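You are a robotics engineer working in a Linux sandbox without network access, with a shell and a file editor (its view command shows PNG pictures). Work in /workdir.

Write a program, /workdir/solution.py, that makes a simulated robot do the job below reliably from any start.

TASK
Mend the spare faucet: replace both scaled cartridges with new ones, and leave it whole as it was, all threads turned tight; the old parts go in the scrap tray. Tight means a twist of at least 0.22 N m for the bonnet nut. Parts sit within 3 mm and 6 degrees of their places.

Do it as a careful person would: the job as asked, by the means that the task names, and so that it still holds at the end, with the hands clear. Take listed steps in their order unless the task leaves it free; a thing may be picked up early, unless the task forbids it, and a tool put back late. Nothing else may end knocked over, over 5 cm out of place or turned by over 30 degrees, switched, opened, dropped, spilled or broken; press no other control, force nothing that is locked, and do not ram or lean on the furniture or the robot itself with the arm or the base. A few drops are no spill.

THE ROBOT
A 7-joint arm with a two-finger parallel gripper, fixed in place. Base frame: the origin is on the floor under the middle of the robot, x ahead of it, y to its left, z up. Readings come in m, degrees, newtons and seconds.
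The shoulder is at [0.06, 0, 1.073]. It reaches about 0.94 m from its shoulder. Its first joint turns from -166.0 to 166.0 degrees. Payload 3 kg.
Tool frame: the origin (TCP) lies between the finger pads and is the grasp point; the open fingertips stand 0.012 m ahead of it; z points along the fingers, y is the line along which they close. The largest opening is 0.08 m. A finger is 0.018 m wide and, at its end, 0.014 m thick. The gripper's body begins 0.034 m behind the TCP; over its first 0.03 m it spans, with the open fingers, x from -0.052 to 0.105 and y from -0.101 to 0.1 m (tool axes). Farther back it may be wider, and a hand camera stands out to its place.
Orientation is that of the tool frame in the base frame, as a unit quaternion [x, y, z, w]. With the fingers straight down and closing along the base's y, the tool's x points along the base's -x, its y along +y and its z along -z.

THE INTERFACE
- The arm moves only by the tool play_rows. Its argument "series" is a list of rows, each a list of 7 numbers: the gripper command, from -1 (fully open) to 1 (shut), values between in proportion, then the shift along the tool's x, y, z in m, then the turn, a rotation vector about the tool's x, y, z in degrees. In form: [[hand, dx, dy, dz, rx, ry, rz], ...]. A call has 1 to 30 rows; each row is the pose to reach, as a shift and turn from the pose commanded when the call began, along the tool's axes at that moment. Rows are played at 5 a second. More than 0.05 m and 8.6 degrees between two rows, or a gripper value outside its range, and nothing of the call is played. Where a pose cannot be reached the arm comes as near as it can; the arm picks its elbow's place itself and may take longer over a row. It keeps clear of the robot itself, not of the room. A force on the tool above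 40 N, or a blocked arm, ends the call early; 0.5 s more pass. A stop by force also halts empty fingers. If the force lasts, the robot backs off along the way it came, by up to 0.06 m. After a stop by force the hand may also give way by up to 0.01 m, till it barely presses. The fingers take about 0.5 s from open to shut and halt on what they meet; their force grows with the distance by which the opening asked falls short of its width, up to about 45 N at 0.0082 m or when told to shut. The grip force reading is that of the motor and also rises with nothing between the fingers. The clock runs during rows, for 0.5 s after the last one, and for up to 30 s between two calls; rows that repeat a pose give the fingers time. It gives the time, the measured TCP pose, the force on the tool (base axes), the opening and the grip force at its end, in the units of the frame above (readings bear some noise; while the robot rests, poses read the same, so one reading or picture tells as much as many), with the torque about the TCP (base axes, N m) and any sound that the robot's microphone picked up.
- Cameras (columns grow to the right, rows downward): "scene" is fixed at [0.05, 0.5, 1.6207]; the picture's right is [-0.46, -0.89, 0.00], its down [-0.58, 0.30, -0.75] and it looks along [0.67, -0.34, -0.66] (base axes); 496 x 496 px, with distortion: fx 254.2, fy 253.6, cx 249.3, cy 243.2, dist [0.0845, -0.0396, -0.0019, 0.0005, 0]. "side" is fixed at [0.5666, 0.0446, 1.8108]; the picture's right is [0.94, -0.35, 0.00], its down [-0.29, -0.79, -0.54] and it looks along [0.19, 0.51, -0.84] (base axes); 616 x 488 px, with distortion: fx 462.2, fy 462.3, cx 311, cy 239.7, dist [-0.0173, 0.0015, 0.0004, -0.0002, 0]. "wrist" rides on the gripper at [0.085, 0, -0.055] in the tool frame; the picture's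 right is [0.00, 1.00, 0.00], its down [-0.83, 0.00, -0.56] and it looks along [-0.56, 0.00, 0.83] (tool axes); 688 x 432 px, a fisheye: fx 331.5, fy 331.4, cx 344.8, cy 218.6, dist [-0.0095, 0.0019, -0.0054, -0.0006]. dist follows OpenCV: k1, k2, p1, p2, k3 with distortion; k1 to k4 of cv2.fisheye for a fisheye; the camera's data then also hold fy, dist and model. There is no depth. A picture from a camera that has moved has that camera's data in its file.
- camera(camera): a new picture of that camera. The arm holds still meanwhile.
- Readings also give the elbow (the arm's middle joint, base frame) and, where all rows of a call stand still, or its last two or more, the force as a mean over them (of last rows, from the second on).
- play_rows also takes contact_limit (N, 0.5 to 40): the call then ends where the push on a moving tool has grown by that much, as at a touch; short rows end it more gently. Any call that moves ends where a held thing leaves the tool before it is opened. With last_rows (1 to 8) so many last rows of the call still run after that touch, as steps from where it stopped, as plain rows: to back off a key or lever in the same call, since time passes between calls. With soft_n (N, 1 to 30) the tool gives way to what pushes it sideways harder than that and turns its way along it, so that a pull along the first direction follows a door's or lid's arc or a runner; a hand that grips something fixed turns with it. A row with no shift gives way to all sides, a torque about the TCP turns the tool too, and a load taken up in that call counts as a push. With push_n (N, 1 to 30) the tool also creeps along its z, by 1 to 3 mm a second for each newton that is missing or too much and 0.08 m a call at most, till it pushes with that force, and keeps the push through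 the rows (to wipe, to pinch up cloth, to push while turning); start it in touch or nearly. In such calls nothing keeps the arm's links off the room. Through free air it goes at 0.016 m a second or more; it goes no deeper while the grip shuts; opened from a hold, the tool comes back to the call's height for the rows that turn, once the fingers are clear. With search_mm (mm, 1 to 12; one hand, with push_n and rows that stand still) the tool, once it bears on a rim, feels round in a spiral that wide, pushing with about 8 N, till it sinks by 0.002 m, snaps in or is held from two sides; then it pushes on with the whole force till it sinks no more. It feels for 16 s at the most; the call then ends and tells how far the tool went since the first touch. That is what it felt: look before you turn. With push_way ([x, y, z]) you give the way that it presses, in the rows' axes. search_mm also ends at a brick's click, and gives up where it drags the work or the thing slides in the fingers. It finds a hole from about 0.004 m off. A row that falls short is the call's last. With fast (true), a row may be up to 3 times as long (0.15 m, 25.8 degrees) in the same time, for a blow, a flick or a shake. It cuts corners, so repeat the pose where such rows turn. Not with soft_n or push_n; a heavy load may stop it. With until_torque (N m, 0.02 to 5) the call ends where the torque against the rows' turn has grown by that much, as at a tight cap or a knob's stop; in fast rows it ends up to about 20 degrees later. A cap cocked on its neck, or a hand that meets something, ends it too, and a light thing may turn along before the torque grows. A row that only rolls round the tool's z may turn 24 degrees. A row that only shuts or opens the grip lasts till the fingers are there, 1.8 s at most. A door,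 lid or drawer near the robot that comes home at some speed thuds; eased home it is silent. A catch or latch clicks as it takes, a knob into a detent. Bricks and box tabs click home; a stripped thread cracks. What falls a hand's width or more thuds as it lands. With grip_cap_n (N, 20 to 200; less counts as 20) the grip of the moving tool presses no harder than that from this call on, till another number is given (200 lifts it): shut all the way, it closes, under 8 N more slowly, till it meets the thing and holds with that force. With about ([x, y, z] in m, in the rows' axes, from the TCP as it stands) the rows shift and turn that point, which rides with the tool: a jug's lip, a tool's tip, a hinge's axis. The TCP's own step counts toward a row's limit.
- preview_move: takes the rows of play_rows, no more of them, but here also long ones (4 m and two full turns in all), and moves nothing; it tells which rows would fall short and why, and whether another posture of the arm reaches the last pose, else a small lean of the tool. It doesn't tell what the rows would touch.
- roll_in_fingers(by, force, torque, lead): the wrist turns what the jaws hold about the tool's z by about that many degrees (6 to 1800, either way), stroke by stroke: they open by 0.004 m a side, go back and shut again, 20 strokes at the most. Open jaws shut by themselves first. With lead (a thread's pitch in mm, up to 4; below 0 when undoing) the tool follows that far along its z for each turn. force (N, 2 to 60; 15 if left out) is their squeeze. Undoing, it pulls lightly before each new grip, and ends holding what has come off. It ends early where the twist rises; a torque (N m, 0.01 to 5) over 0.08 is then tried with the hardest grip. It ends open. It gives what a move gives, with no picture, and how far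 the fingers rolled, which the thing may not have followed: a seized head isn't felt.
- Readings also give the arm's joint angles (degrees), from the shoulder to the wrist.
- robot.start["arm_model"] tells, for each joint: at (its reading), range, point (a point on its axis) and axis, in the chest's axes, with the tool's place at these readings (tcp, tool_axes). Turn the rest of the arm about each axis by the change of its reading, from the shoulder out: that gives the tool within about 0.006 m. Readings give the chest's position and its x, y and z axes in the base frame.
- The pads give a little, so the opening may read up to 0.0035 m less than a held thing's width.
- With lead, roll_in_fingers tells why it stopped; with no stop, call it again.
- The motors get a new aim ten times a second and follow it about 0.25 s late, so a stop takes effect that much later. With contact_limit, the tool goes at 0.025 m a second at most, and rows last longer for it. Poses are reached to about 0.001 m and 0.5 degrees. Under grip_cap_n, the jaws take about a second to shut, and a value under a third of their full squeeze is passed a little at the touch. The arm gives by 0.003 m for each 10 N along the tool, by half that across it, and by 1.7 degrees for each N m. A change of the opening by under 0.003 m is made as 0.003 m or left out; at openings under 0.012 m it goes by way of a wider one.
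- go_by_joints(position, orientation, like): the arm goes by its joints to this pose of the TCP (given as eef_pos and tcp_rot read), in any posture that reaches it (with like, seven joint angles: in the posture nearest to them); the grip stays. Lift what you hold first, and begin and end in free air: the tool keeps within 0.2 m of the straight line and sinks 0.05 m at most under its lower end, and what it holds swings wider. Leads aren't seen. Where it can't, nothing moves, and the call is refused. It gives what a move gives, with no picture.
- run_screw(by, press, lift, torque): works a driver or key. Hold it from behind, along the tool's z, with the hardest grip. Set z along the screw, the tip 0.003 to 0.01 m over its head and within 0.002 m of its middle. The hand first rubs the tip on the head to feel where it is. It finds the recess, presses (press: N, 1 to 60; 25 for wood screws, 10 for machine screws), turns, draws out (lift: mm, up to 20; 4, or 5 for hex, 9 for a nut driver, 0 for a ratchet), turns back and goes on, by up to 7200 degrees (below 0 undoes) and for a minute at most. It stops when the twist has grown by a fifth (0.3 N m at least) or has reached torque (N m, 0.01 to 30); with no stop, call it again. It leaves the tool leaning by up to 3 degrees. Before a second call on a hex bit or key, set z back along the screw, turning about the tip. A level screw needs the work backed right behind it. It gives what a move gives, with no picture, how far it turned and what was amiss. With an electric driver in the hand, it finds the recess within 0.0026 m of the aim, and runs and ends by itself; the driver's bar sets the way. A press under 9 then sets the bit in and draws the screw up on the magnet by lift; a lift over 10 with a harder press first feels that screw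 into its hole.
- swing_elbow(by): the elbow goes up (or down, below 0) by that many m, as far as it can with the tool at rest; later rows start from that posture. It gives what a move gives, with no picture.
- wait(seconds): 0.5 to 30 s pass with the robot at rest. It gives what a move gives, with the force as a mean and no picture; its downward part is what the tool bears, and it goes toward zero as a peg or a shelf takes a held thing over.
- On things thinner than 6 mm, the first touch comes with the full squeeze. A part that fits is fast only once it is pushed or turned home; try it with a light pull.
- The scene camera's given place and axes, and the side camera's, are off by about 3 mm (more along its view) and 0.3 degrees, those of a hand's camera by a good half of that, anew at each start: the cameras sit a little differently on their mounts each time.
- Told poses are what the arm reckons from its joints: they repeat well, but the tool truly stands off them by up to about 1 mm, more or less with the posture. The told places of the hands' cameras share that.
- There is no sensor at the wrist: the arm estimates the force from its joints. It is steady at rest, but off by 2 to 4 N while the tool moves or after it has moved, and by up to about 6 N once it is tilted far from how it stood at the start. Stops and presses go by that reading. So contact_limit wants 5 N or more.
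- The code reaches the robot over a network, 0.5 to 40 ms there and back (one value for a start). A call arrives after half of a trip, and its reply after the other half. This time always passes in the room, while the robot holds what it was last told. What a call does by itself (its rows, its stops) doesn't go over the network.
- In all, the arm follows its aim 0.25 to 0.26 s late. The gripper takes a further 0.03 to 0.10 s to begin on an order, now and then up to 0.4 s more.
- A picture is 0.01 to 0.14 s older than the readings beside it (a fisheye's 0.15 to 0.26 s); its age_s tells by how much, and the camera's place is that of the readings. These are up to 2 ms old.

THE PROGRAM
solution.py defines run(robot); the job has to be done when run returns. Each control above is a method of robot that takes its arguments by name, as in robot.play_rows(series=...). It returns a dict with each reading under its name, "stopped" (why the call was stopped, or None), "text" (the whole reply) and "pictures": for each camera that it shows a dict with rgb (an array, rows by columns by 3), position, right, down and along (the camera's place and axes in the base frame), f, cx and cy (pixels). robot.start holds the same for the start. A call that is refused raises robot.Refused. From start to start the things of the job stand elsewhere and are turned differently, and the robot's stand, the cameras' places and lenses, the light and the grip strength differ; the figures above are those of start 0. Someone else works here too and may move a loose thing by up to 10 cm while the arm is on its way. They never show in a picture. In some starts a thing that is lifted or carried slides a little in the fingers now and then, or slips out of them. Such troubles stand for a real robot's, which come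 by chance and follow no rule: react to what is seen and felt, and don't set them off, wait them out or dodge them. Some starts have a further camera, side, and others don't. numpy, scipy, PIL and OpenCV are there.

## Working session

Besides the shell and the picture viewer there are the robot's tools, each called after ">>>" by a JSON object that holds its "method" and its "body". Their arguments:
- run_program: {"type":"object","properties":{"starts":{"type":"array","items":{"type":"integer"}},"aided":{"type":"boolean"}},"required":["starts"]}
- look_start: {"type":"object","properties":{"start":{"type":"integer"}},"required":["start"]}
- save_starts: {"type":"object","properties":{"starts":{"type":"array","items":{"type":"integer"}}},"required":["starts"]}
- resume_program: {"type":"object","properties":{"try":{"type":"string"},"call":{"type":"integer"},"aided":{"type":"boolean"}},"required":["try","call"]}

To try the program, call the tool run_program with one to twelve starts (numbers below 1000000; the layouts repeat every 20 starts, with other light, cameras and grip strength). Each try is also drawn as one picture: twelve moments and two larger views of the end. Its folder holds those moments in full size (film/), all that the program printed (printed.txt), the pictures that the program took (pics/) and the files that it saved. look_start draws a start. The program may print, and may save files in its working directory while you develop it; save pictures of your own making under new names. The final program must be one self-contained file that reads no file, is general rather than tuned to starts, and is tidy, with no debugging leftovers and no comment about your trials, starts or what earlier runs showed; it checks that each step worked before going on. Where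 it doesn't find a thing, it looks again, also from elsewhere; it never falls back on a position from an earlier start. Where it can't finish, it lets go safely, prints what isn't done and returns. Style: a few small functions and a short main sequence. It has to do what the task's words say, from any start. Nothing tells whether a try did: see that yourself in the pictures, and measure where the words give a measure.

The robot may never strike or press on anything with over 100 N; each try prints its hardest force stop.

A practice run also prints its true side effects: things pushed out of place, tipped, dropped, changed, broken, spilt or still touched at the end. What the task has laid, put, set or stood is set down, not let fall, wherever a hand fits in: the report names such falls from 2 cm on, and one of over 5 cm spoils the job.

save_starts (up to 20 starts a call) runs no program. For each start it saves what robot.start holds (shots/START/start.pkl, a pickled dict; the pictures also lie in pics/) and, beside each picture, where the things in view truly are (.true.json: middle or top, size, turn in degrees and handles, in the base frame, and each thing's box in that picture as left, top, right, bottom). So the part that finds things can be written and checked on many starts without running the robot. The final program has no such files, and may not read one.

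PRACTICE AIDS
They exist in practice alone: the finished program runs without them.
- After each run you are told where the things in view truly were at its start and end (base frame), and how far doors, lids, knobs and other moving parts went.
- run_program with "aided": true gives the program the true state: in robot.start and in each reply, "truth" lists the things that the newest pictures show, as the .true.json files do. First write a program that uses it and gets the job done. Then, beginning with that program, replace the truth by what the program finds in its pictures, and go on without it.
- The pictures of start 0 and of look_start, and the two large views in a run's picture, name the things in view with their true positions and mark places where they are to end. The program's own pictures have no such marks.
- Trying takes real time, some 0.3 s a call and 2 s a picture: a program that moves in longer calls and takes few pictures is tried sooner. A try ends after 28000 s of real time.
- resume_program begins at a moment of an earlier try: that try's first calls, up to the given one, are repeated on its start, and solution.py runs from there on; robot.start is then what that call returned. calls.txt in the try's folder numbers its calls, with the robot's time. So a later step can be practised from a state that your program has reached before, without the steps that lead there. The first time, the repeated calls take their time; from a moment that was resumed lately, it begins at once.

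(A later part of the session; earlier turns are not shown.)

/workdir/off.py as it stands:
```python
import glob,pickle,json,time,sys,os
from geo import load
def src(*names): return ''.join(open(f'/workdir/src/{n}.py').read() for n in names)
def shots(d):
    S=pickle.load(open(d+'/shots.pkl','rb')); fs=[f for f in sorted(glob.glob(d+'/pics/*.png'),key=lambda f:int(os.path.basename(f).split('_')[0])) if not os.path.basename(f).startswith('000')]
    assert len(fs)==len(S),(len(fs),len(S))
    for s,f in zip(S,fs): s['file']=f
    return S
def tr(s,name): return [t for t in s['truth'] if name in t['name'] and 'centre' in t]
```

```bash
cd /workdir; cat src/f_bench.py
```

```text
# ------------------------------------------------------ room for the hand

NO_ROOM, SCANT, TIGHT, FAIR, GOOD, AMPLE = range(6)
MARGINS = (0.002, 0.002, 0.006, 0.011, 0.018)
ROOM_WORTH = np.array([-99, -4, 0, 1.8, 2.6, 2.8])
HOVER = 0.028
LEANS = range(-30, 70, 5)
GAPE = 0.013            # how much wider than a part the fingers open
CAMERA = np.array([0.085, 0.0, -0.055])


def box(x, y, z):
    """Points on the faces of a box, given in mm."""
    points = grid(*[np.linspace(low, high, int(np.ceil((high - low) / step)) + 1)
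                    for (low, high), step in zip((x, y, z), (9, 9, 20))])
    return MM * points[((points == points.min(0)) | (points == points.max(0))).any(1)]


def ball(radius, count):
    """Points on the lower half of a ball."""
    down, turn = np.arange(0.5, count) / count, 2.4 * np.arange(count)
    out = np.sqrt(1 - down ** 2)
    return radius * np.c_[out * np.cos(turn), out * np.sin(turn), -down]


HAND = np.vstack([box((-22, 22), (-102, 102), (-54, -34)), box((-32, 32), (-102, 102), (-90, -62)),
                  box((-54, -20), (-25, 25), (-100, -40)), box((68, 108), (-18, 18), (-88, -46)),
                  box((32, 68), (-12, 12), (-88, -64)), *[ball(0.055, 60) * [1, 1, -1] - z * UP for z in (0.14, 0.18, 0.22, 0.27)]])
# Balls that fill the forearm: how far back from the wrist, how far out to its left, and their radius.
FOREARM_BALLS = ((0, 0, 0.065), (0.06, 0, 0.065), (0.12, 0, 0.065), (0.18, 0, 0.065),
                 (0, 0.075, 0.065), (0.07, 0.08, 0.05), (0.13, 0.06, 0.055))


FINGER = np.vstack([box((-10, 10), (0, 14), (-8, 12)), box((-10, 10), (0, 26), (-34, -16))])


def lowest_grip(lean):
    """The height at which leaning fingers just keep off the counter."""
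    return 0.0035 + FINGERTIP * np.cos(np.radians(lean)) + 0.01 * np.abs(np.sin(np.radians(lean)))


def hand_points(poses, opening, load=np.zeros((0, 3))):
    """Points on the fingers, their load, the hand, the wrist and the forearm, for many poses."""
    finger = FINGER + [0, opening / 2, 0]
    axes = hand_axes(poses[:, 3], poses[:, 4])
    hand = poses[:, None, :3] + np.vstack([HAND, load, finger, finger * [1, -1, 1]]) @ np.swapaxes(axes, 1, 2)
    joint, back = wrist(poses)
    left = unit(np.cross(axes[..., 2], back))
    arm = [(joint + far * back + out * left)[:, None] + ball(radius, 50) for far, out, radius in FOREARM_BALLS]
    return np.concatenate([hand, *arm], 1)


@dataclass(eq=False)
class Part:
    """A part at rest: standing (tilt 0), lying (90) or upside down (180)."""
    shape: Shape
    foot: np.ndarray        # the place that it rests on
    heading: float = 0.0
    tilt: float = 0.0
    yaw: float = None       # of the hand that last held it there
    turned: float = 0.0     # since the start
    missed: tuple = ()      # yaws of the hand at which taking it went wrong
    pieces: tuple = ()      # into which it has come apart

    @property
    def pose(self):
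        return np.r_[self.foot, self.heading, self.tilt]

    @property
    def middle(self):
        return self.foot + self.shape.rise(self.tilt) * UP

    @property
    def bar(self):
        half = pointing(self.heading, self.tilt) * self.shape.length / 2
        return self.middle - half, self.middle + half, self.shape.radius, 2 * self.middle[2] - self.foot[2]

    @property
    def usual_yaw(self):
        return bearing(self.foot) if self.yaw is None else self.yaw

    def by_ends(self, yaw):
        """Whether a hand at this yaw takes it by its two ends."""
        return (self.tilt == 90) & (np.abs(np.sin(np.radians(self.heading - yaw))) > 0.7)

    def opening(self, yaw):
        """How wide a hand at this yaw opens for it."""
        lying = self.shape.length if self.by_ends(yaw) else 2 * self.shape.radius
        return min(GAPE + (lying if self.tilt == 90 else self.shape.width * MM), 0.08)

    def grips(self, leans):
        """The poses in which the hand could take it, in sets that share their opening."""
        shape = self.shape
        if self.tilt != 90:
            return [grid(*(self.foot + shape.grip * MM * UP)[:, None], self.usual_yaw + span(300, 5), leans)]

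        def lying(heights, turn, leans):
            along, aside, yaw, lean = grid(np.multiply(heights, MM), [0, 0.004, -0.004], self.heading + turn + span(540, 180), leans).T
            shifts = np.c_[along - shape.length / 2, aside, np.maximum(shape.radius, lowest_grip(lean))]
            return np.c_[self.foot + shifts @ [pointing(self.heading, 90), pointing(self.heading + 90, 90), UP], yaw, lean]
        return [lying([shape.grip, 20], 0, leans), lying([shape.length / MM / 2], 90, [0])]


class Hold:
    """How a part sits in the fingers: its middle in the tool's axes, and the hand's lean at which it is upright."""

    def __init__(self, part, hand):
        self.part, self.shape, self.opening, self.doubtful = part, part.shape, part.opening(hand[3]), False
        self.middle = (part.middle - hand[:3]) @ hand_axes(*hand[3:]) * [1, 0, 1]
        self.swivel = 90 * part.by_ends(hand[3])
        ahead = part.tilt == 90 and np.cos(np.radians(part.heading - hand[3] - self.swivel)) > 0
        self.lean = hand[4] + (-90 if ahead else part.tilt)

    def points(self):
        """Points on the part's two ends, in the tool's axes."""
        end, half = ball(self.shape.radius, 30) * [1, 1, 0], self.shape.length / 2 * UP
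        swivel = Rotation.from_euler("z", self.swivel, degrees=True)
        return self.middle + swivel.apply(np.vstack([end - half, end + half]) @ hand_axes(0, self.lean))

    def over(self, spots):
        """The hand's poses that have the part resting on spots, each a place with the hand's yaw and lean."""
        reach = self.shape.rise(spots[..., 4:] - self.lean) * UP - hand_axes(spots[..., 3], spots[..., 4]) @ self.middle
        return spots + upright(reach)

    def setting(self):
        """The most upright tilt at which the part can be set down, the hand's lean for it, and how far it then tips."""
        grip = self.shape.length / 2 - (hand_axes(0, self.lean) @ self.middle)[2]
        tilts = np.array([0, 90, -90, 180])
        leans = np.clip(self.lean - tilts, -31, [66 if grip > 0.04 else 45, 45, 45, 45])
        tips = np.abs(self.lean - tilts - leans)
        best = np.argmin(np.abs(tilts) + 1000 * (tips - (6 if self.shape.slender else 31)).clip(0))
        return tilts[best], leans[best], tips[best]

    def correct(self, view, hand):
        """Take note if the picture clearly shows that the part has slid or swung in the fingers."""
        def middles(slips):
            return hand_axes(hand[3], hand[4] - slips[:, 3]) @ self.middle + slips[:, :3] @ hand_axes(hand[3]).T

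        def score(slips):
            tilts = hand[4] - self.lean - slips[:, 3:]
            feet = hand[:3] + middles(slips) - self.shape.rise(tilts) * UP
            return edge_match(self.shape, [view], np.c_[feet, np.full(len(feet), hand[3]), tilts])
        if self.swivel or abs(unit(self.middle - CAMERA) @ hand_axes(0, self.lean)[2]) > 0.83:
            return      # it shows end-on, behind the pads
        slips = grid(span(0.006, 0.001), [0.0], np.arange(-0.007, 0.022, 0.001), span(21, 3))
        scores, slight = score(slips), np.array([0.0031, 1, 0.0035, 5])
        steps = [0.0005, 0.0005, 0.0005, 1]
        _, unmoved = climb(score, slips[(scores - (np.abs(slips) > slight).any(1)).argmax()], steps, 2)
        slip, match = climb(score, slips[scores.argmax()], steps)
        say('hang', self.shape.name, slip * [1000, 1000, 1000, 1], match, unmoved)
        if match > max(unmoved + 0.12, 0.35) and (np.abs(slip) > slight).any():
            say('SLID')
            self.middle = middles(slip[None])[0] @ hand_axes(*hand[3:]) * [1, 0, 1]
            self.lean, self.doubtful = self.lean + slip[3], True


class Bench:
    """What stands on the counter, and where."""

    def __init__(self, feet, stations, views):
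        """Chart the counter from the knobs' feet and the pictures taken at some stations."""
        self.floor, self.stations = feet[0, 2] - KNOB.seat * MM, stations
        self.pictures = [view.picture for view in views]
        self.parts = [Part(shape, np.r_[foot[:2], self.floor + shape.seat * MM])
                      for foot, trim in zip(feet, TRIMS) for shape in (BOSS, OLD, NUT, trim)]
        self.valves = [part for part in self.parts if part.shape is BOSS]
        away = depth_inside(relief(self.bars(self.parts)) == 0)
        self.around = (away < 0.3) & (np.linalg.norm(PLACES - SHOULDER[:2], axis=2) < 0.96)
        self.bare = bare_chart(views, self.floor, (away > 0.005) & (away < 0.05))
        found = self.standing_spares(views)
        for _ in self.valves:
            pose, match = self.best_of(found)
            say('spare', pose, match)
            if match < 0.15:
                raise Trouble("a new cartridge is not to be seen")
            self.parts.append(Part(NEW, pose[:3]))
        points = surface_points(views[:HIGH])
        tall = points[(points[:, 2] > self.floor + 0.09) & (np.abs(away[cells(points)] - 0.18) < 0.15)]
        self.panel = Panel(tall, views[:HIGH], self.valves[0].foot, self.floor)
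        self.clutter = np.inf
        self.chart(views, points)

    def chart(self, views, points):
        """Chart the tray, and the heights of all that is no part of the job."""
        self.tray = tray_chart(views[:HIGH], self.floor)
        away = depth_inside(relief(self.bars(self.parts)) == 0)
        clutter = self.floor + clutter_chart(points[self.panel.distance(points) > 0.02], self.floor) * (away > 0.012)
        self.clutter = np.where(away < 0.035, np.minimum(self.clutter, clutter), clutter)    # stereo smears a part's edges

    def places(self, shape, area, rise):
        """Upright poses, 5 mm apart, on the cells of an area where the parts leave room for a shape."""
        room = depth_inside(relief([part.bar for part in self.parts]) == 0) > shape.kernel.radius - 0.004
        places = PLACES[::2, ::2][(area & room)[::2, ::2]]
        return upright(np.c_[places, np.full(len(places), self.floor + rise)])

    def best_of(self, found):
        """The best of some finds, leaving out those where another part already is."""
        def vacant(pose):
            return all(np.linalg.norm((part.foot - pose[:3])[:2]) > 0.014 or self.fitted(part) for part in self.parts)
        return max([item for item in found if vacant(item[0])], key=lambda item: item[1], default=(None, 0))

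    def standing_spares(self, views):
        """Where new cartridges may stand, on the counter or in their holder, as (pose, match)."""
        options = (NEW, self.places(NEW, self.around, 0)), (IN_HOLDER, self.places(NEW, self.around, HOLDER_FLOOR))
        return [found for look, poses in options
                for found in search(partial(edge_match, look, views), poses, tint_match(look, views, poses))]

    def strays(self, shape, views, earlier):
        """Where a shape shows, at rest in any way, that the earlier pictures do not have there; as (pose, match)."""
        def score(poses, soft=False):
            return edge_match(shape, views, poses, soft) - edge_match(shape, earlier, poses, soft).clip(0)
        places = [self.places(shape, self.around & ~self.bare, rise) for rise in (0.012, BOARD_TOP, DECK_TOP)]
        places = np.vstack([self.places(shape, self.around, 0), *places])
        places = likeliest(places, novelty(shape.kernel, views, earlier, places), 0.5, 8000 if shape in (NUT, OLD, NEW) else 1500)
        if shape in (NUT, OLD, NEW):
            places = likeliest(places, tint_match(shape.kernel, views, places), 0.4, 1500)
        rests = [(0, 0)] + [(0, 180), *[(heading, 90) for heading in range(0, 360, 15)]] * (shape not in TRIMS)
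        poses = np.vstack([places + [0, 0, 0, *rest] for rest in rests])
        return search(score, poses, novelty(shape, views, earlier, poses), 0.003)

    def whereabouts(self, part, views, earlier, valve):
        """The pose and match of a missing part: where it was, on the valve, or anywhere else."""
        shape = part.shape
        seats = np.r_[valve.foot[:2], self.floor + shape.seat * MM, 0, 0] + np.outer(np.arange(0, 0.025, 0.002), RISE)
        found = search(partial(edge_match, shape, views), seats, np.ones(len(seats)), 0.001)
        found += [fit(self.look_of(part), views, part.pose, 0.004)] * (len(self.stack(part.foot)) == 0)
        found += self.strays(shape, views, earlier)
        found += self.standing_spares(views) if shape is NEW else []
        if shape in TRIMS:
            found = [(pose, match) for pose, match in found if tint_match(shape, views, pose[None]) > 0.5]
        say('found', shape.name, *[np.r_[pose, match] for pose, match in sorted(found, key=lambda item: -item[1])[:4]])
        return self.best_of(found)

    def look_of(self, part):
        raised = abs(part.foot[2] - self.floor - HOLDER_FLOOR) < 0.001
        return IN_HOLDER if part.shape is NEW and raised and not part.tilt else part.shape

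    def stack(self, place):
        """The parts at one place, from the bottom up."""
        return [part for part in self.parts if np.linalg.norm((part.foot - place)[:2]) < 0.006]

    def fitted(self, part):
        return not part.tilt and any(other in self.valves for other in self.stack(part.foot))

    def spares(self):
        """The new cartridges that are not fitted yet."""
        return [part for part in self.parts if part.shape is NEW and not self.fitted(part)]

    def bars(self, parts):
        """The faucet's board, deck and spout, and the given parts."""
        def slab(length, width, top):
            rows = middle + np.outer(np.linspace(0.008 - width, width - 0.008, 8), back)
            return [(row - (length - 0.008) * along, row + (length - 0.008) * along, 0.008, self.floor + top) for row in rows]
        cold, hot = (valve.foot for valve in self.valves)
        along, middle = unit(hot - cold), (hot + cold) / 2
        back = np.cross(along, UP)
        return [*slab(0.125, 0.055, BOARD_TOP), *slab(0.102, 0.028, DECK_TOP), (middle, middle, 0.02, self.floor + 0.075),
                (middle, middle - 0.105 * back, 0.013, self.floor + 0.118), *[part.bar for part in parts]]

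    def heights(self, parts):
        return np.maximum(self.clutter, relief(self.bars(parts)))

    def apart_from(self, place):
        return [part for part in self.parts if part not in self.stack(place)]

    def room(self, poses, opening, parts):
        """The hand's room at each pose among the given parts; scant if it is there only without the chart's blur."""
        heights, trimmed = self.heights(parts), np.maximum(cv2.erode(self.clutter, disc(0.007)), relief(self.bars(parts)))
        charts = [trimmed, *[cv2.dilate(heights, disc(margin)) + 0.003 for margin in MARGINS[1:]]]
        room = np.zeros(len(poses), int)
        tried = np.flatnonzero(reachable(poses))
        for some in np.array_split(tried, len(tried) // 200 + 1):
            points = hand_points(poses[some], opening)
            i, j = cells(points)
            aside = self.panel.distance(points).min(1)
            room[some] = sum((points[..., 2] > chart[i, j]).all(1) & (aside > margin + 0.003)
                             for chart, margin in zip(charts, MARGINS))
        return room

    def porch(self, poses, opening):
        """The poses, shifted out from under the instruction board."""
        return np.c_[poses[:, :3] + self.panel.sidestep(hand_points(poses, opening)), poses[:, 3:]]

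    def access(self, poses, opening, parts):
        """The least room at each pose and on the way out from it."""
        room = self.room(poses, opening, parts)
        some = np.flatnonzero(room)
        raised = poses[some] + 0.04 * RISE
        room[some] = np.min([room[some], *[self.room(p, opening, parts) for p in (raised, self.porch(raised, opening))]], 0)
        return room

    def hidden(self, part, poses):
        """Whether something keeps the wrist camera from seeing a part, from just above each pose."""
        eyes = np.c_[poses[:, :2], np.full(len(poses), part.bar[3] + HOVER)] + hand_axes(poses[:, 3], poses[:, 4]) @ CAMERA
        sight = np.linspace(eyes, part.middle, 15)
        return (sight[..., 2] < self.heights(self.apart_from(part.foot))[cells(sight)]).any(0)

    def grip_for(self, part, leans=LEANS, among=None):
        """The pose in which the hand takes a part best, and the room that it has."""
        sets = part.grips(leans[1:] if part.tilt else leans)
        room = np.concatenate([self.access(some, part.opening(some[0, 3]), among or self.apart_from(part.foot)) for some in sets])
        poses = np.vstack(sets)
        change, lean = np.abs(poses[:, 3:] - [part.usual_yaw, 0]).T
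        merit = ROOM_WORTH[room] - change / 200 - 2 * self.hidden(part, poses)
        merit -= 2 * sum(np.abs(poses[:, 3] - yaw) < 30 for yaw in part.missed)
        if part.tilt:
            tilt, _, tip = np.transpose([Hold(part, pose).setting() for pose in poses])
            merit -= np.abs(tilt) / 25 + tip / 20 + lean / 100 + part.by_ends(poses[:, 3])
        else:
            merit -= lean / 40 + (3 if part.shape is NUT else 0.6) * (lean > 0) + 0.5 * (change > 0) * (part.yaw is not None)
        return poses[merit.argmax()], room[merit.argmax()]

    def spares_to_take(self, valve):
        """The spare to fit at a bare valve, preceded by the other if that has to be set aside first."""
        spares = sorted(self.spares(), key=lambda part: np.linalg.norm(part.foot - valve.foot))
        if len(spares) == 1:
            return spares
        fixed = [part for part in self.parts if part not in spares]
        later = [*self.valves, Part(TRIM, valve.foot)]
        plans = []
        for first, second in (spares, spares[::-1]):
            now = min(self.grip_for(first)[1], GOOD)
            plans += [(min(now, self.grip_for(second, among=later)[1]), [first]),
                      (min(now, self.grip_for(second, among=fixed)[1]) - 0.9, [first, second])]
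        return max(plans, key=lambda plan: plan[0])[1]

    def stroke_for(self, valve):
        """The lowest yaw and the angle of the widest stroke in which the hand keeps clear at a valve's nut."""
        at = np.r_[valve[:2], self.floor + (NUT.seat + NUT.grip) * MM]
        yaws = bearing(at) + np.arange(-90, 186, 3)
        room = self.room(grid(*at[:, None], yaws, [0]), NUT.width * MM + GAPE, self.apart_from(valve))
        for angle in range(84, 20, -3):
            least = np.lib.stride_tricks.sliding_window_view(room, angle // 3 + 1).min(1)
            if least.max() >= (FAIR if angle > 40 else TIGHT):
                return yaws[least.argmax()], angle
        raise Trouble("the hand has no room to turn the nut")

    def free(self):
        """The bare counter."""
        things = cv2.erode(self.clutter, disc(0.005)) > self.floor + 0.012
        return self.bare & ~things & ~self.tray & (relief(self.bars(self.parts)) == 0)

    def needed(self, places, shape):
        """Whether a part at each place would be in the way of the arm when it takes a spare."""
        needed = np.zeros(len(places), bool)
        for spare in self.spares():
            pose, _ = self.grip_for(spare, among=[part for part in self.parts if part.shape in (BOSS, *TRIMS)])
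            points = hand_points(pose[None], spare.opening(pose[3]))[0]
            low = points[points[:, 2] < self.floor + max(shape.length + 0.02, 0.07)]
            needed |= cKDTree(low[:, :2]).query(places)[0] < shape.radius + 0.02
        return needed

    def room_to_set(self, hold, spots):
        """The room for setting a part down and for taking it up in a better hold, for spots by place and yaw."""
        def room(poses):
            return self.access(poses.reshape(-1, 5), hold.opening, self.parts).reshape(poses.shape[:2])
        tilt, lean, _ = hold.setting()
        if not tilt and abs(lean) < 5:
            return room(hold.over(spots))
        rise = max(hold.shape.radius, lowest_grip(25)) if tilt % 180 else hold.shape.grip * MM
        again = spots * [1, 1, 1, 1, 0] + [0, 0, rise, hold.swivel, -25 if tilt else 0]
        again = np.max([room(again + [0, 0, 0, turn, 0]) for turn in ((-180, 180) if tilt < 0 else (0,))], 0)
        return np.minimum(room(hold.over(spots)), again if tilt % 180 else again.max(1, keepdims=True))

    def spot_for(self, hold, free, near, yaw):
        """A free place for a held part near another, with the yaw and lean of the hand that sets it there."""
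        shape, (tilt, lean, _) = hold.shape, hold.setting()
        spare = (depth_inside(free) - np.hypot(shape.radius, shape.length / 2 * (tilt % 180 > 0)))[::3, ::3]
        places, spare = PLACES[::3, ::3][spare > 0.003], spare[spare > 0.003]
        worth = 110 * np.minimum(spare, 0.02) - 14 * np.linalg.norm(places - near[:2], axis=1) - 2 * self.needed(places, shape)
        turns = span(270, 15)
        for picks in np.split(np.argsort(-worth), range(300, len(worth), 300))[:len(worth) and 5]:
            spots = grid(np.zeros(len(picks)), [0], [near[2]], yaw + turns, [lean]).reshape(len(picks), -1, 5)
            spots[..., :2] = places[picks, None]
            room = self.room_to_set(hold, spots)
            if room.max() >= TIGHT:
                # Glass is charted lower than it is, so the fingers stay away from low things too.
                aside = hand_axes(spots[..., 3])[..., 1] * (hold.opening / 2 + 0.01)
                fingers = spots[..., :3] + np.array([aside, -aside])
                apart = depth_inside(self.clutter < self.floor + 0.005)[cells(fingers)].min(0).clip(0, 0.04)
                merit = worth[picks, None] + 0.7 * ROOM_WORTH[room] - np.abs(turns) / 150 + 40 * apart
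                say('spot', shape.name, spots.reshape(-1, 5)[merit.argmax()], 'room', room.ravel()[merit.argmax()], 'tilt', tilt)
                return spots.reshape(-1, 5)[merit.argmax()]
        raise Trouble(f"there is no free place for the {shape.name}")

    def route(self, start, end, opening, load):
        """A short and low path between two poses on which the hand and its load keep clear."""
        heights = cv2.dilate(self.heights(self.parts), disc(0.008))

        def hazard(path):
            steps = np.vstack([np.linspace(a, b, 2 + int(np.linalg.norm((b - a) / [0.01, 0.01, 0.01, 5, 5])))
                               for a, b in zip([start, *path], path)])
            points = hand_points(steps, opening, load)
            over, aside = (points[..., 2] - heights[cells(points)]).min(1), self.panel.distance(points).min(1)
            return (0.014 - over).clip(0).sum() + 3 * (0.012 - aside).clip(0).sum() + 0.03 * (~supple(steps)).sum()

        out, back = self.porch(np.array([start, end]), opening)
        inward = np.r_[0.1 * square_to(SHOULDER - (start + end)[:3] / 2, UP), 0, 0]
        turns = [[], [np.r_[out[:3], end[3:]]], [np.r_[back[:3], start[3:]]]]
        turns += [[np.r_[(p + inward)[:3], start[3:]], np.r_[(p + inward)[:3], end[3:]]] for p in (out, back)]
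        paths = [(0, [end])]
        for rise in np.arange(0, 0.25, 0.015):
            height = min(start[2], end[2]) + rise
            for vias in turns:
                level = [np.r_[p[:2], max(height, low), p[3:]] for p, low in [(out, start[2]), *[(p, 0) for p in vias], (back, end[2])]]
                paths.append((0.02 + rise + 0.02 * len(vias), [out, *map(within_reach, level), back, end]))
        best = np.inf, None
        for effort, path in sorted(paths, key=lambda item: item[0]):
            if effort < best[0]:
                best = min(best, (effort + 4 * hazard(path), path), key=lambda item: item[0])
        if hazard(best[1]) > 0.01: say('hazard', hazard(best[1]))  # DBG
        return best[1]
```

```bash
cd /workdir; cat src/h_fitter.py
```

```text
# ----------------------------------------------------------------- handling

class Fitter:
    """Takes parts, carries them and puts them down or on."""

    def __init__(self, arm, bench):
        self.arm, self.bench, self.hold = arm, bench, None

    @property
    def carrying(self):
        return self.hold is not None and self.hold.part not in self.bench.parts and self.arm.width > 0.004

    def travel(self, pose):
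        load, step = (self.hold.points(), 0.015) if self.hold else (np.zeros((0, 3)), 0.03)
        self.arm.move(*self.bench.route(self.arm.pose, within_reach(pose), self.arm.width, load), step=step)

    def hover_height(self, foot):
        return max(part.bar[3] for part in self.bench.stack(foot)) + HOVER

    def locate(self, part, view):
        """Correct the pose of a part and of those stacked with it; tells whether it was about right."""
        stack = self.bench.stack(part.foot)
        seen = stack[0] if part.shape.slender else part     # a cartridge can lean in its valve
        pose, match = fit(self.bench.look_of(seen), [view], seen.pose, 0.015)
        shift = pose - seen.pose
        say('see', seen.shape.name, pose, 'moved', shift[:2] * 1000, 'match', match, terr(part.shape, pose[:3]))
        if match < 0.18:
            raise Trouble(f"the {part.shape.name} is not where it was")
        for other in stack:
            other.foot, other.heading = other.foot + shift[:3], other.heading + shift[3]
        return np.linalg.norm(shift[:2]) < 0.005 and abs(shift[3]) < 6

    def grasp(self, part, yaw=None):
        """Look at a part from close by, and shut the fingers on it."""
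        arm, shape = self.arm, part.shape
        SPY.tag = 'grasp ' + shape.name  # DBG
        for _ in range(3):
            pose, room = self.bench.grip_for(part) if yaw is None else (np.r_[part.foot + shape.grip * MM * UP, yaw, 0], TIGHT)
            say('grip', shape.name, pose, room, 'part', part.pose)
            if not room:
                raise Trouble(f"the hand has no room at the {shape.name}")
            arm.grip(part.opening(pose[3]))
            self.travel(np.r_[pose[:2], self.hover_height(part.foot), pose[3:]])
            before = part.pose
            if self.locate(part, arm.look()):
                break
        pose = pose + part.pose - before
        arm.settle(np.r_[pose[:2], arm.at[2] - 0.008, pose[3:]])
        arm.go(np.r_[pose[:2], arm.at[2] - 0.004, pose[3:]], pose, contact_limit=8)
        if arm.at[2] > pose[2] + 0.003:
            raise Trouble(f"the fingers did not get down to the {shape.name}")
        arm.grip(0)
        if not min(shape.width * MM, shape.length) - 0.004 < arm.width < part.opening(pose[3]) - 0.008:
            raise Trouble(f"the fingers missed the {shape.name}")
        self.hold, part.yaw = Hold(part, arm.pose), pose[3]

    def check_hold(self):
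        """See that the part is still in the fingers, and how; gives the picture."""
        if not self.carrying:
            raise Trouble("the part slipped out of the fingers")
        view = self.arm.look()
        say('nominal', self.hold.middle * 1000, self.hold.lean, terr(self.hold.shape, self.arm.at + self.arm.axes @ self.hold.middle - self.hold.shape.length / 2 * UP))
        self.hold.correct(view, self.arm.pose)
        return view

    def unscrew(self, nut):
        """Undo the nut stroke by stroke, until it follows a light pull."""
        arm = self.arm
        yaw, angle = self.bench.stroke_for(nut.foot)
        say('stroke', yaw, angle)
        self.grasp(nut, yaw)
        SPY.tag = 'unscrew'  # DBG
        for turned in range(angle, 1800, angle):
            arm.roll(-angle, -angle * PITCH, step=7 if turned == angle else 22)
            if turned > THREAD - 80:
                height = arm.at[2]
                arm.roll(0, -0.004)
                if arm.at[2] > height + 0.003:
                    return
                arm.roll(0, 0.004)
            arm.regrip(angle)
        raise Trouble("the nut does not come off")

    def work_loose(self, cartridge):
        """Twist a cartridge to and fro while drawing it up, so that its seals let go before the faucet lifts."""
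        arm = self.arm
        yaw, angle = self.bench.stroke_for(cartridge.foot)
        self.grasp(cartridge, yaw)
        SPY.tag = 'loosen'  # DBG
        self.hold.doubtful = cartridge.shape is NEW     # it only comes out again if it went in askew
        clear, half = arm.at[2] + 0.019, min(angle / 2, 22)
        for _ in range(8):
            turns = np.array([half, 2 * half, half, 0] * 4)
            arm.move(np.r_[arm.at, yaw, 0])
            arm.play([[0, 0, 0, -0.0006 * i, 0, 0, -turn] for i, turn in enumerate(turns, 1)], contact_limit=10)
            if arm.at[2] > clear:
                return
        raise Trouble(f"the {cartridge.shape.name} is stuck")

    def take(self, part):
        """Get a part off its place and draw it straight up, clear of what it sat on."""
        arm, fitted = self.arm, self.bench.fitted(part)
        if fitted and part.shape is NUT:
            self.unscrew(part)
        elif fitted and part.shape.slender:
            self.work_loose(part)
        else:
            self.grasp(part)
        SPY.tag = 'lift ' + part.shape.name  # DBG
        start = arm.pose
        if arm.go(start + 0.012 * RISE, contact_limit=35) or arm.reply["wrist_force"][2] < -10:
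            arm.go(start, contact_limit=25)
            raise Trouble(f"the {part.shape.name} is stuck")
        self.bench.parts.remove(part)
        top = max([part.foot[2] + 0.018, *[other.bar[3] for other in self.bench.stack(part.foot)]])
        height = self.hold.over(np.r_[start[:2], top + 0.014, start[3:]])[2]
        arm.move(np.r_[start[:2], height, start[3:]], step=0.015)
        self.check_hold()

    def lower(self, spot, force, beyond=0.008):
        """Go down until the held part bears, or a little beyond a spot; gives how far it is above the spot."""
        arm, pose = self.arm, self.hold.over(spot)
        lowest = np.r_[pose[:2], max(pose[2] - beyond, self.bench.floor + lowest_grip(pose[4]) - 0.006), pose[3:]]
        arm.settle(np.r_[pose[:2], arm.at[2] - 0.012, pose[3:]])
        for _ in range(3):
            before = arm.at[2]
            arm.go(np.r_[pose[:2], before - 0.004, pose[3:]], lowest, contact_limit=force)
            if arm.at[2] < pose[2] + 0.003 or arm.at[2] > before - 0.001 or arm.reply["wrist_force"][2] > force / 2:
                break
        say('gap', (arm.at - pose[:3]) * 1000)
        return arm.at[2] - pose[2]

    def release(self, foot, tilt=0):
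        """Let the held part go, and draw the hand up off it."""
        arm, part = self.arm, self.hold.part
        arm.grip(self.hold.opening)
        part.turned += arm.yaw - part.yaw
        part.foot, part.heading, part.tilt = foot, arm.yaw + self.hold.swivel + 180 * (tilt > 0), abs(tilt)
        self.hold, part.yaw, part.missed = None, arm.yaw, ()
        self.bench.parts.append(part)
        arm.move(np.r_[arm.at[:2], self.hover_height(foot), arm.yaw, arm.lean], step=0.015)

    def set_down(self, free, near):
        """Set the held part on a free place; tries elsewhere if something is in the way."""
        hold, gaps = self.hold, []
        SPY.tag = 'set ' + hold.shape.name  # DBG
        for _ in range(4):
            spot = self.bench.spot_for(hold, free, near, self.arm.yaw)
            self.travel(hold.over(spot) + (HOVER + 0.005) * RISE)
            self.check_hold()
            tilt, spot[4], _ = hold.setting()
            gap = self.lower(spot, 5, 0.04)
            if gap < 0.006 or any(abs(gap - other) < 0.002 for other in gaps):    # the same in two places: it has slid
                return self.release(spot[:3], tilt)
            gaps.append(gap)
            self.arm.move(hold.over(spot) + 0.06 * RISE)
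            free = free & (np.linalg.norm(PLACES - spot[:2], axis=2) > 0.025)
        raise Trouble(f"the {hold.shape.name} does not get down to the counter")

    def park(self, valve):
        self.set_down(self.bench.free(), np.r_[valve.foot[:2], self.bench.floor])

    def right(self, valve, suits):
        """Set the held part down and take it again, until it is upright at a lean of the hand that suits."""
        part = self.hold.part
        for _ in range(5):
            if not self.hold.doubtful and suits(self.hold.lean):
                return
            self.park(valve)
            self.take(part)
        raise Trouble(f"the {part.shape.name} does not come upright")

    def scrap(self, valve):
        """Stand the held part in the tray, after a look at where that is now."""
        def tray():
            inside = (depth_inside(bench.tray) > 0.006) & (relief([part.bar for part in bench.parts]) == 0)
            return inside, np.r_[PLACES[bench.tray].mean(0), bench.floor + 0.004]
        bench = self.bench
        self.right(valve, lambda lean: abs(lean) < 17)
        SPY.tag = 'tray'  # DBG
        self.travel(self.hold.over(bench.spot_for(self.hold, *tray(), self.arm.yaw)) + 0.085 * RISE)
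        bench.tray = tray_chart([self.check_hold()], bench.floor)
        say('tray', tray()[1], bench.tray.sum() * CELL ** 2, [t['centre'] for t in true('scrap')])
        self.set_down(*tray())

    def seat_on(self, valve):
        return np.r_[valve.foot[:2], self.bench.floor + self.hold.shape.seat * MM]

    def offer(self, valve, yaw, force, play):
        """Bring the held part over a valve and lower it on, until it is within some play of its seat."""
        arm, hold = self.arm, self.hold
        SPY.tag = 'offer ' + hold.shape.name  # DBG
        for nudge in (0, 0, 0.002, -0.002):
            for _ in range(3):
                self.travel(hold.over(np.r_[valve.foot[:2], self.hover_height(valve.foot), yaw, hold.lean]))
                if self.locate(self.bench.stack(valve.foot)[-1], self.check_hold()):
                    break
            if hold.doubtful:
                raise Trouble(f"the {hold.shape.name} has slid in the fingers")
            spot = np.r_[self.seat_on(valve) + nudge * hand_axes(yaw)[:, 0], yaw, hold.lean]
            if play < self.lower(spot, force) < 0.014 and abs(hold.lean) < 2:
                arm.feel_in()
                say('felt', (arm.pose - hold.over(spot))[:3] * 1000)
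            if arm.at[2] - hold.over(spot)[2] < play:
                return
            arm.move(np.r_[arm.at[:2], hold.over(spot)[2] + 0.05, arm.yaw, arm.lean])
        raise Trouble(f"the {hold.shape.name} does not go on")

    def push_on(self, valve):
        """Set the held part on a valve, turned as it was at the start, and press it home with the fingertips."""
        def grip(lean):
            return self.bench.grip_for(Part(shape, self.seat_on(valve), yaw=part.yaw - part.turned), [lean])
        arm, part, shape = self.arm, self.hold.part, self.hold.shape
        self.right(valve, lambda lean: abs(lean) < 2 or abs(lean) < 32 and grip(lean)[1] >= FAIR)
        pose, _ = grip(self.hold.lean)
        self.offer(valve, pose[3], 8, 0.0195 if shape is NEW else 0.004)
        SPY.tag = 'push'  # DBG
        if shape is NEW:
            arm.press(arm.at[2] - self.hold.over(np.r_[self.seat_on(valve), pose[3:]])[2], 22)
        self.release(self.seat_on(valve))
        if shape is SLEEVE:
            return
        if abs(arm.lean) > 2:
            self.travel(np.r_[part.foot[:2], self.hover_height(part.foot), self.bench.grip_for(part, [0])[0][3:]])
        top = part.foot + (shape.length + (-0.0005 if shape is NEW else 0.0022)) * UP
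        for force in (30, 33):
            proud = feel_top(arm, top, force) - top[2]
            say('top', shape.name, proud)
            if -0.003 < proud < 0.0015:
                return
        part.foot = part.foot + max(proud, 0) * UP
        raise Trouble(f"the {shape.name} is not home")

    def wind_up(self, idle, last_yaw):
        """Turn on in small steps, past a corner of the nut if the fingers slip; tells whether it bore the full twist."""
        arm, twists = self.arm, [0]
        while len(twists) < 18 and arm.yaw > last_yaw:
            arm.roll(2)
            twists.append(arm.reply["moment"][2] - idle)
            if np.mean(twists[-2:]) > FULL_TWIST or twists[-1] > 1.4 * FULL_TWIST:
                say('wind', idle, np.array(twists[1:]), 'tight')
                arm.roll(-1)
                return True
        say('wind', idle, np.array(twists[1:]))
        return False

    def screw_on(self, valve):
        """Set the held nut on its thread, run it down and tighten it."""
        arm = self.arm
        self.right(valve, lambda lean: abs(lean) < 2)
        yaw, angle = self.bench.stroke_for(valve.foot)
        self.offer(valve, yaw + angle, 6, 0.007)
        SPY.tag = 'screw'  # DBG
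        turned, tight, idle = 0, False, []
        while not tight and turned < 1800:
            if turned:
                arm.regrip(arm.yaw - yaw - angle)
            idle.append(arm.reply["moment"][2])
            start, near = arm.yaw, turned + angle > THREAD - 100
            turn = start - yaw - 8 * near
            stopped = arm.roll(turn, turn * PITCH, step=5 if near else 22, until_torque=0.25 if near else 0.45)
            tight = stopped and self.wind_up(np.median(idle), yaw)
            turned += max(start - arm.yaw, 1)
        say('turned', turned, arm.reply['moment'])
        self.release(self.seat_on(valve))
        if not tight or turned < THREAD - 360:
            raise Trouble("the nut did not run down its thread")

    # ------------------------------------------------------- after a trouble

    def let_go(self, valve):
        """Get the hand free: park what it carries, or open it and draw it up."""
        arm = self.arm
        if self.carrying:
            return self.park(valve)
        self.hold = None
        arm.grip(max(arm.opening, arm.width + GAPE))
        arm.move(arm.pose + 0.04 * RISE, step=0.015)

    def find(self, part, views, earlier, valve):
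        """Put a missing part on the chart where the pictures show it; tells whether they do."""
        bench = self.bench
        pose, match = bench.whereabouts(part, views, earlier, valve)
        if match < (0.35 if part.shape in TRIMS else 0.2):
            return False
        levels = np.array([bench.floor, bench.floor + HOLDER_FLOOR, bench.floor + part.shape.seat * MM, pose[2]])
        part.foot = np.r_[pose[:2], levels[(np.abs(levels - pose[2]) <= [0.004, 0.002, 0.002, 0]).argmax()]]
        part.heading, part.tilt = pose[3:]
        bench.parts.append(part)
        return True

    def recover(self, part, valve):
        """Get the hand free, look the bench over again and find the part, or its pieces."""
        arm, bench = self.arm, self.bench
        SPY.tag = 'recover'  # DBG
        toward = np.clip(arm.at - bench.stations[-1, :3], -0.1, 0.1) * [1, 1, 0]
        part.missed += (arm.yaw,) * (part in bench.parts)
        self.let_go(valve)
        missing = part.pieces or [part]
        views = look_from(arm, bench.stations, self.travel)
        earlier = [View(picture, arm.mount) for picture in bench.pictures]
        bench.parts = [other for other in bench.parts if other not in missing]
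        if not part.pieces and part.shape in TRIMS and not self.find(part, views, earlier, valve):
            missing = part.pieces = Part(SLEEVE, part.foot), Part(KNOBS[TRIMS.index(part.shape)], part.foot)
        missing = [lost for lost in missing if lost not in bench.parts and not self.find(lost, views, earlier, valve)]
        if missing:
            some = np.flatnonzero(bench.room(bench.stations + upright(toward), 0.08, bench.parts) >= GOOD)
            more = look_from(arm, bench.stations[some] + upright(toward), self.travel)
            missing = [lost for lost in missing if not self.find(lost, more, [earlier[i] for i in some], valve)]
        if missing:
            raise Trouble(f"the {missing[0].shape.name} is nowhere to be seen")
        bench.chart(views, surface_points(views[:HIGH]))

    def shift(self, part, put, valve):
        """Take a part and put it down or on; after a trouble, find it and try again."""
        for attempt in range(6):
            try:
                if attempt:
                    self.recover(part, valve)
                if part.pieces or part.shape is OLD and self.bench.tray[cells(part.foot)]:
                    break
                self.take(part)
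                return put(valve)
            except Trouble as trouble:
                say('TROUBLE', SPY.tag, trouble)
                print(f"Trouble with the {part.shape.name}: {trouble}.")
        else:
            raise Trouble(f"the {part.shape.name} could not be dealt with")
        for piece in part.pieces:
            self.shift(piece, put, valve)
```

```bash
cd /workdir; cat t45.py; cat kit.py; cat mock.py; cat lg.py; ls runs | tail -30
```

```text
from kit import *
import glob,collections
from multiprocessing import Pool
SH={'hot knob and sleeve':TRIMS[1],'cold knob and sleeve':TRIMS[0],'bonnet nut':NUT,'scaled cartridge':OLD,'new cartridge':NEW}
def job(d):
    cv2.setNumThreads(1); out=[]
    L=open(f'runs/{d}/log.txt').read().split('\n'); S={s['call']:s for s in shots('runs/'+d)}; K=pickle.load(open(f'runs/{d}/keep.pkl','rb'))
    for l,l2 in zip(L,L[1:]):
        m=re.search(r'#(\d+) \S+ nominal (\[.*?\]) (\S+)',l); m2=re.search(r'hang (.*?) (\[.*?\]) (\S+)',l2)
        if not m or not m2: continue
        s=S[int(m[1])]; mid=np.array(json.loads(m[2]))/1000; lean0=float(m[3]); shape=SH[m2[1]]; v=View(load(s['file']),K['mount'])
        ax=Rotation.from_quat(s['rot']).as_matrix(); hand=np.r_[s['at'],np.degrees(np.arctan2(-ax[0,1],ax[1,1])),np.degrees(np.arctan2(ax[2,0],-ax[2,2]))]
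        def score(slips):
            tilts=hand[4]-lean0-slips[:,2:]
            middles=hand_axes(hand[3],hand[4]-slips[:,2])@mid+slips[:,:2]@hand_axes(hand[3]).T[1:]
            return edge_match(shape,[v],np.c_[hand[:3]+middles-shape.rise(tilts)*UP,np.full(len(slips),hand[3]),tilts])
        slips=grid([0.],np.arange(-0.003,0.016,0.001),span(21,3))
        slip,match=climb(score,slips[(score(slips)-np.abs(slips)@[0,8,0.008]).argmax()],[.0005,.0005,1],2)
        e=re.search(r'ERR (\[.*?\]) tilt (\d+)',l)
        out.append((d,int(m[1]),shape.name[-9:],round(lean0),np.round(slip*[1000,1000,1],1),round(float(match),2),m2[2],m2[3],e[0] if e else ''))
    return out
with Pool(2) as P: R=sum(P.map(job,[d[5:] for d in sorted(glob.glob('runs/038_*')+glob.glob('runs/036_*'))]),[])
G=collections.defaultdict(list)
for r in R:
    G[r[2]].append(np.r_[r[4],r[5]])
    if abs(r[4][1])>1.6 or abs(r[4][2])>3.5 or r[5]<0.3: print(*r)
for k,g in G.items(): print(k,len(g),np.median(g,0),np.std(g,0))
from off import *
import re
exec(src('a_head','b_vision','c_arm','d_stereo','e_chart','f_bench','g_survey','h_fitter','i_main'))
from zoom import sheet
np.set_printoptions(suppress=True,linewidth=200,precision=3)
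class SPY: tag=''
LOG=[]; LOUD=[False]
def say(*a):
    l=' '.join(str(np.round(x,3)) if isinstance(x,(np.ndarray,float,np.floating)) else str(x) for x in a); LOG.append(l)
    if LOUD[0]: print('   ',l)
terr=lambda *a:''; true=lambda n:[]
def bench(f):
    K=pickle.load(open(f,'rb')); b=Bench.__new__(Bench); feet=K['feet']; b.floor=feet[0,2]-KNOB.seat*MM
    b.parts=[Part(shape, np.r_[foot[:2], b.floor + shape.seat * MM]) for foot, trim in zip(feet, TRIMS) for shape in (BOSS, OLD, NUT, trim)]
    b.valves=[p for p in b.parts if p.shape is BOSS]
    away = depth_inside(relief(b.bars(b.parts)) == 0)
    b.around = (away < 0.3) & (np.linalg.norm(PLACES - SHOULDER[:2], axis=2) < 0.96)
    b.clutter=K['clutter'].astype(np.float32); b.bare=K['bare']; b.tray=K['tray']; b.parts+=[Part(NEW,f) for f in K['new']]
    b.panel=Panel.__new__(Panel); b.panel.__dict__=K['panel']; b.K=K; return b
def views_of(d,pat=None):
    K=pickle.load(open(f'runs/{d}/keep.pkl','rb'))
    return [(s,View(load(s['file']),K['mount'])) for s in shots('runs/'+d) if s['camera']=='wrist' and (pat is None or re.search(pat,s['tag']))]
def draw(b,pts=None):
    h=b.heights(b.parts)-b.floor
    im=cv2.applyColorMap(np.uint8(np.clip(h/0.15,0,1)*255),cv2.COLORMAP_TURBO); im[(h<=0)]=(40,40,40); im[b.bare&(h<=0)]=(110,110,110)
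    if b.tray is not None: im[b.tray&(h<0.03)]=(0,140,255)
    p=b.panel
    for u in np.linspace(0,p.LENGTH,30):
        for a in (0,0.2):
            i,j=cells(p.corner+u*p.up+a*p.across); im[i,j]=255
    if pts is not None:
        i,j=cells(pts); im[i,j]=(255,0,255)
    c=np.mean([v.foot for v in b.valves],0); i,j=cells(c)
    im=np.pad(im,((150,150),(150,150),(0,0)))[i+30:i+260,j:j+300][::-1,::-1]
    return cv2.resize(im,None,fx=2.5,fy=2.5,interpolation=cv2.INTER_NEAREST)
def zoom(v,c,shape=None,pose=None,half=0.03,size=350,txt=''):
    a=unit(c-v.eye); r=unit(np.cross(a,UP)); dn=np.cross(a,r); u=np.linspace(-half,half,size); P=c+u[None,:,None]*r+u[:,None,None]*dn
    im=cv2.remap(np.float32(v.rgb[:,:,::-1]),v.project(P).astype(np.float32),None,cv2.INTER_CUBIC); im=(255*(im.clip(0,255)/255.)**0.7).astype(np.uint8).copy()
    if shape is not None:
        px,_,seen=outline(shape,v,np.array(pose,float)[None]); R=v.rays(px[0][seen[0]]); Q=v.eye+R*(((c-v.eye)@a)/(R@a))[:,None]-c
        for x,y in zip(Q@r,Q@dn): cv2.circle(im,(int((x+half)/2/half*size),int((y+half)/2/half*size)),1,(0,255,0),-1)
    cv2.putText(im,txt,(3,14),0,.5,(0,255,255),1)
    return im
# offline dry run of the plan on saved benches, with a kinematic robot
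import kit
from kit import *
from multiprocessing import Pool
class MArm(Arm):
    def __init__(s,pose): s.opening=s.width=0.08; s.set(pose); s.reply=dict(wrist_force=[0,0,0],moment=[0,0,.7]); s.want=0.008
    def set(s,p): s.pose=np.array(p,float); s.at=s.pose[:3]; s.yaw,s.lean=s.pose[3:]; s.axes=hand_axes(s.yaw,s.lean)
    def go(s,*path,**k): s.set(within_reach(path[-1])); return False
    def grip(s,o): s.opening=o; s.width=o or s.want
    def look(s): return None
    def press(s,*a): pass
    def roll(s,*a,**k): pass
class MFit(Fitter):
    def locate(s,p,v): return True
    def check_hold(s): pass
    def grasp(s,part,yaw=None): s.arm.want=part.shape.width*MM; Fitter.grasp(s,part,yaw)
    def work_loose(s,c): s.grasp(c,s.bench.stroke_for(c.foot)[0])
    def lower(s,spot,force,b=0): s.arm.set(s.hold.over(spot)); return 0
    def unscrew(s,nut): y,a=s.bench.stroke_for(nut.foot); say('stroke',y,a); s.grasp(nut,y); s.arm.set(s.arm.pose+[0,0,0,a,0])
    def screw_on(s,valve): y,a=s.bench.stroke_for(valve.foot); say('stroke',y,a); s.offer(valve,y+a,6,1); s.release(s.seat_on(valve))
    def recover(s,*a): raise RuntimeError(LOG[-1])
kit.feel_top=lambda arm,top,f=0: top[2]
def job(s):
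    cv2.setNumThreads(1); LOG.clear(); b=bench(s if '/' in s else f'v/bench{s}.pkl'); kit.tray_chart=lambda *a:b.tray; t=time.time()
    f=MFit(MArm(np.r_[b.valves[0].foot[:2],1.02,170,0]),b)
    try:
        for v in b.valves[::-1]: mend(f,v)
    except (Trouble,RuntimeError) as e: LOG.append(f'FAIL {e}')
    open(f'v/mock{s.split("/")[-2] if "/" in s else s}.txt','w').write('\n'.join(LOG))
    return s,'%.0fs'%(time.time()-t),' | '.join(re.sub(r'\s+',' ',l).replace(' cartridge','').replace('grip ','') for l in LOG if re.search(r'grip new|FAIL|hazard|spot new|\] [01]$',l))
if __name__=='__main__':
    with Pool(2) as P:
        for r in P.imap(job,sys.argv[1:] or [str(i) for i in range(20)]): print(*r,flush=True)
import sys,re
# lg.py dir [from to] : condensed log; with range prints all lines
d=sys.argv[1]; L=open(f'runs/{d}/log.txt').read().split('\n')
def num(l):
    m=re.match(r'\s*#?(\d+) ',l); return int(m.group(1)) if m else -1
def short(l):
    l=re.sub(r'stops so far[^|]*','',l); l=re.sub(r"\{'contact_limit': (\d+)\}",r'L\1',l); l=re.sub(r' q4=\S+ q7=\S+','',l); l=l.replace(', ',',').replace('stopped in row','stop').replace('knob and sleeve','trim').replace(' cartridge','').replace('tilt ','t')
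    l=re.sub(r'(-?\d+\.\d\d)\d+(?=[,\]]| )',lambda m:m.group(0) if abs(float(m.group(0)))<1.3 and 'hang' not in l and 'nominal' not in l else m.group(1)[:-1],l)
    return l.strip()[:190]
if len(sys.argv)>3:
    for l in L:
        if int(sys.argv[2])<=num(l)<=int(sys.argv[3]): print(short(l))
else:
    pat=sys.argv[2] if len(sys.argv)>2 else r'TROUBLE|SLID|left the|Error'
    for l in L:
        if re.search(pat,l): print(short(l))
034_start210
034_start211
034_start212
035_start204
036_start205
036_start208
037_start300
037_start301
037_start302
037_start303
037_start304
037_start305
037_start306
037_start307
037_start308
037_start309
037_start310
037_start311
038_start400
038_start402
038_start409
038_start411
038_start412
038_start413
038_start414
038_start415
038_start416
038_start417
038_start418
038_start419
```

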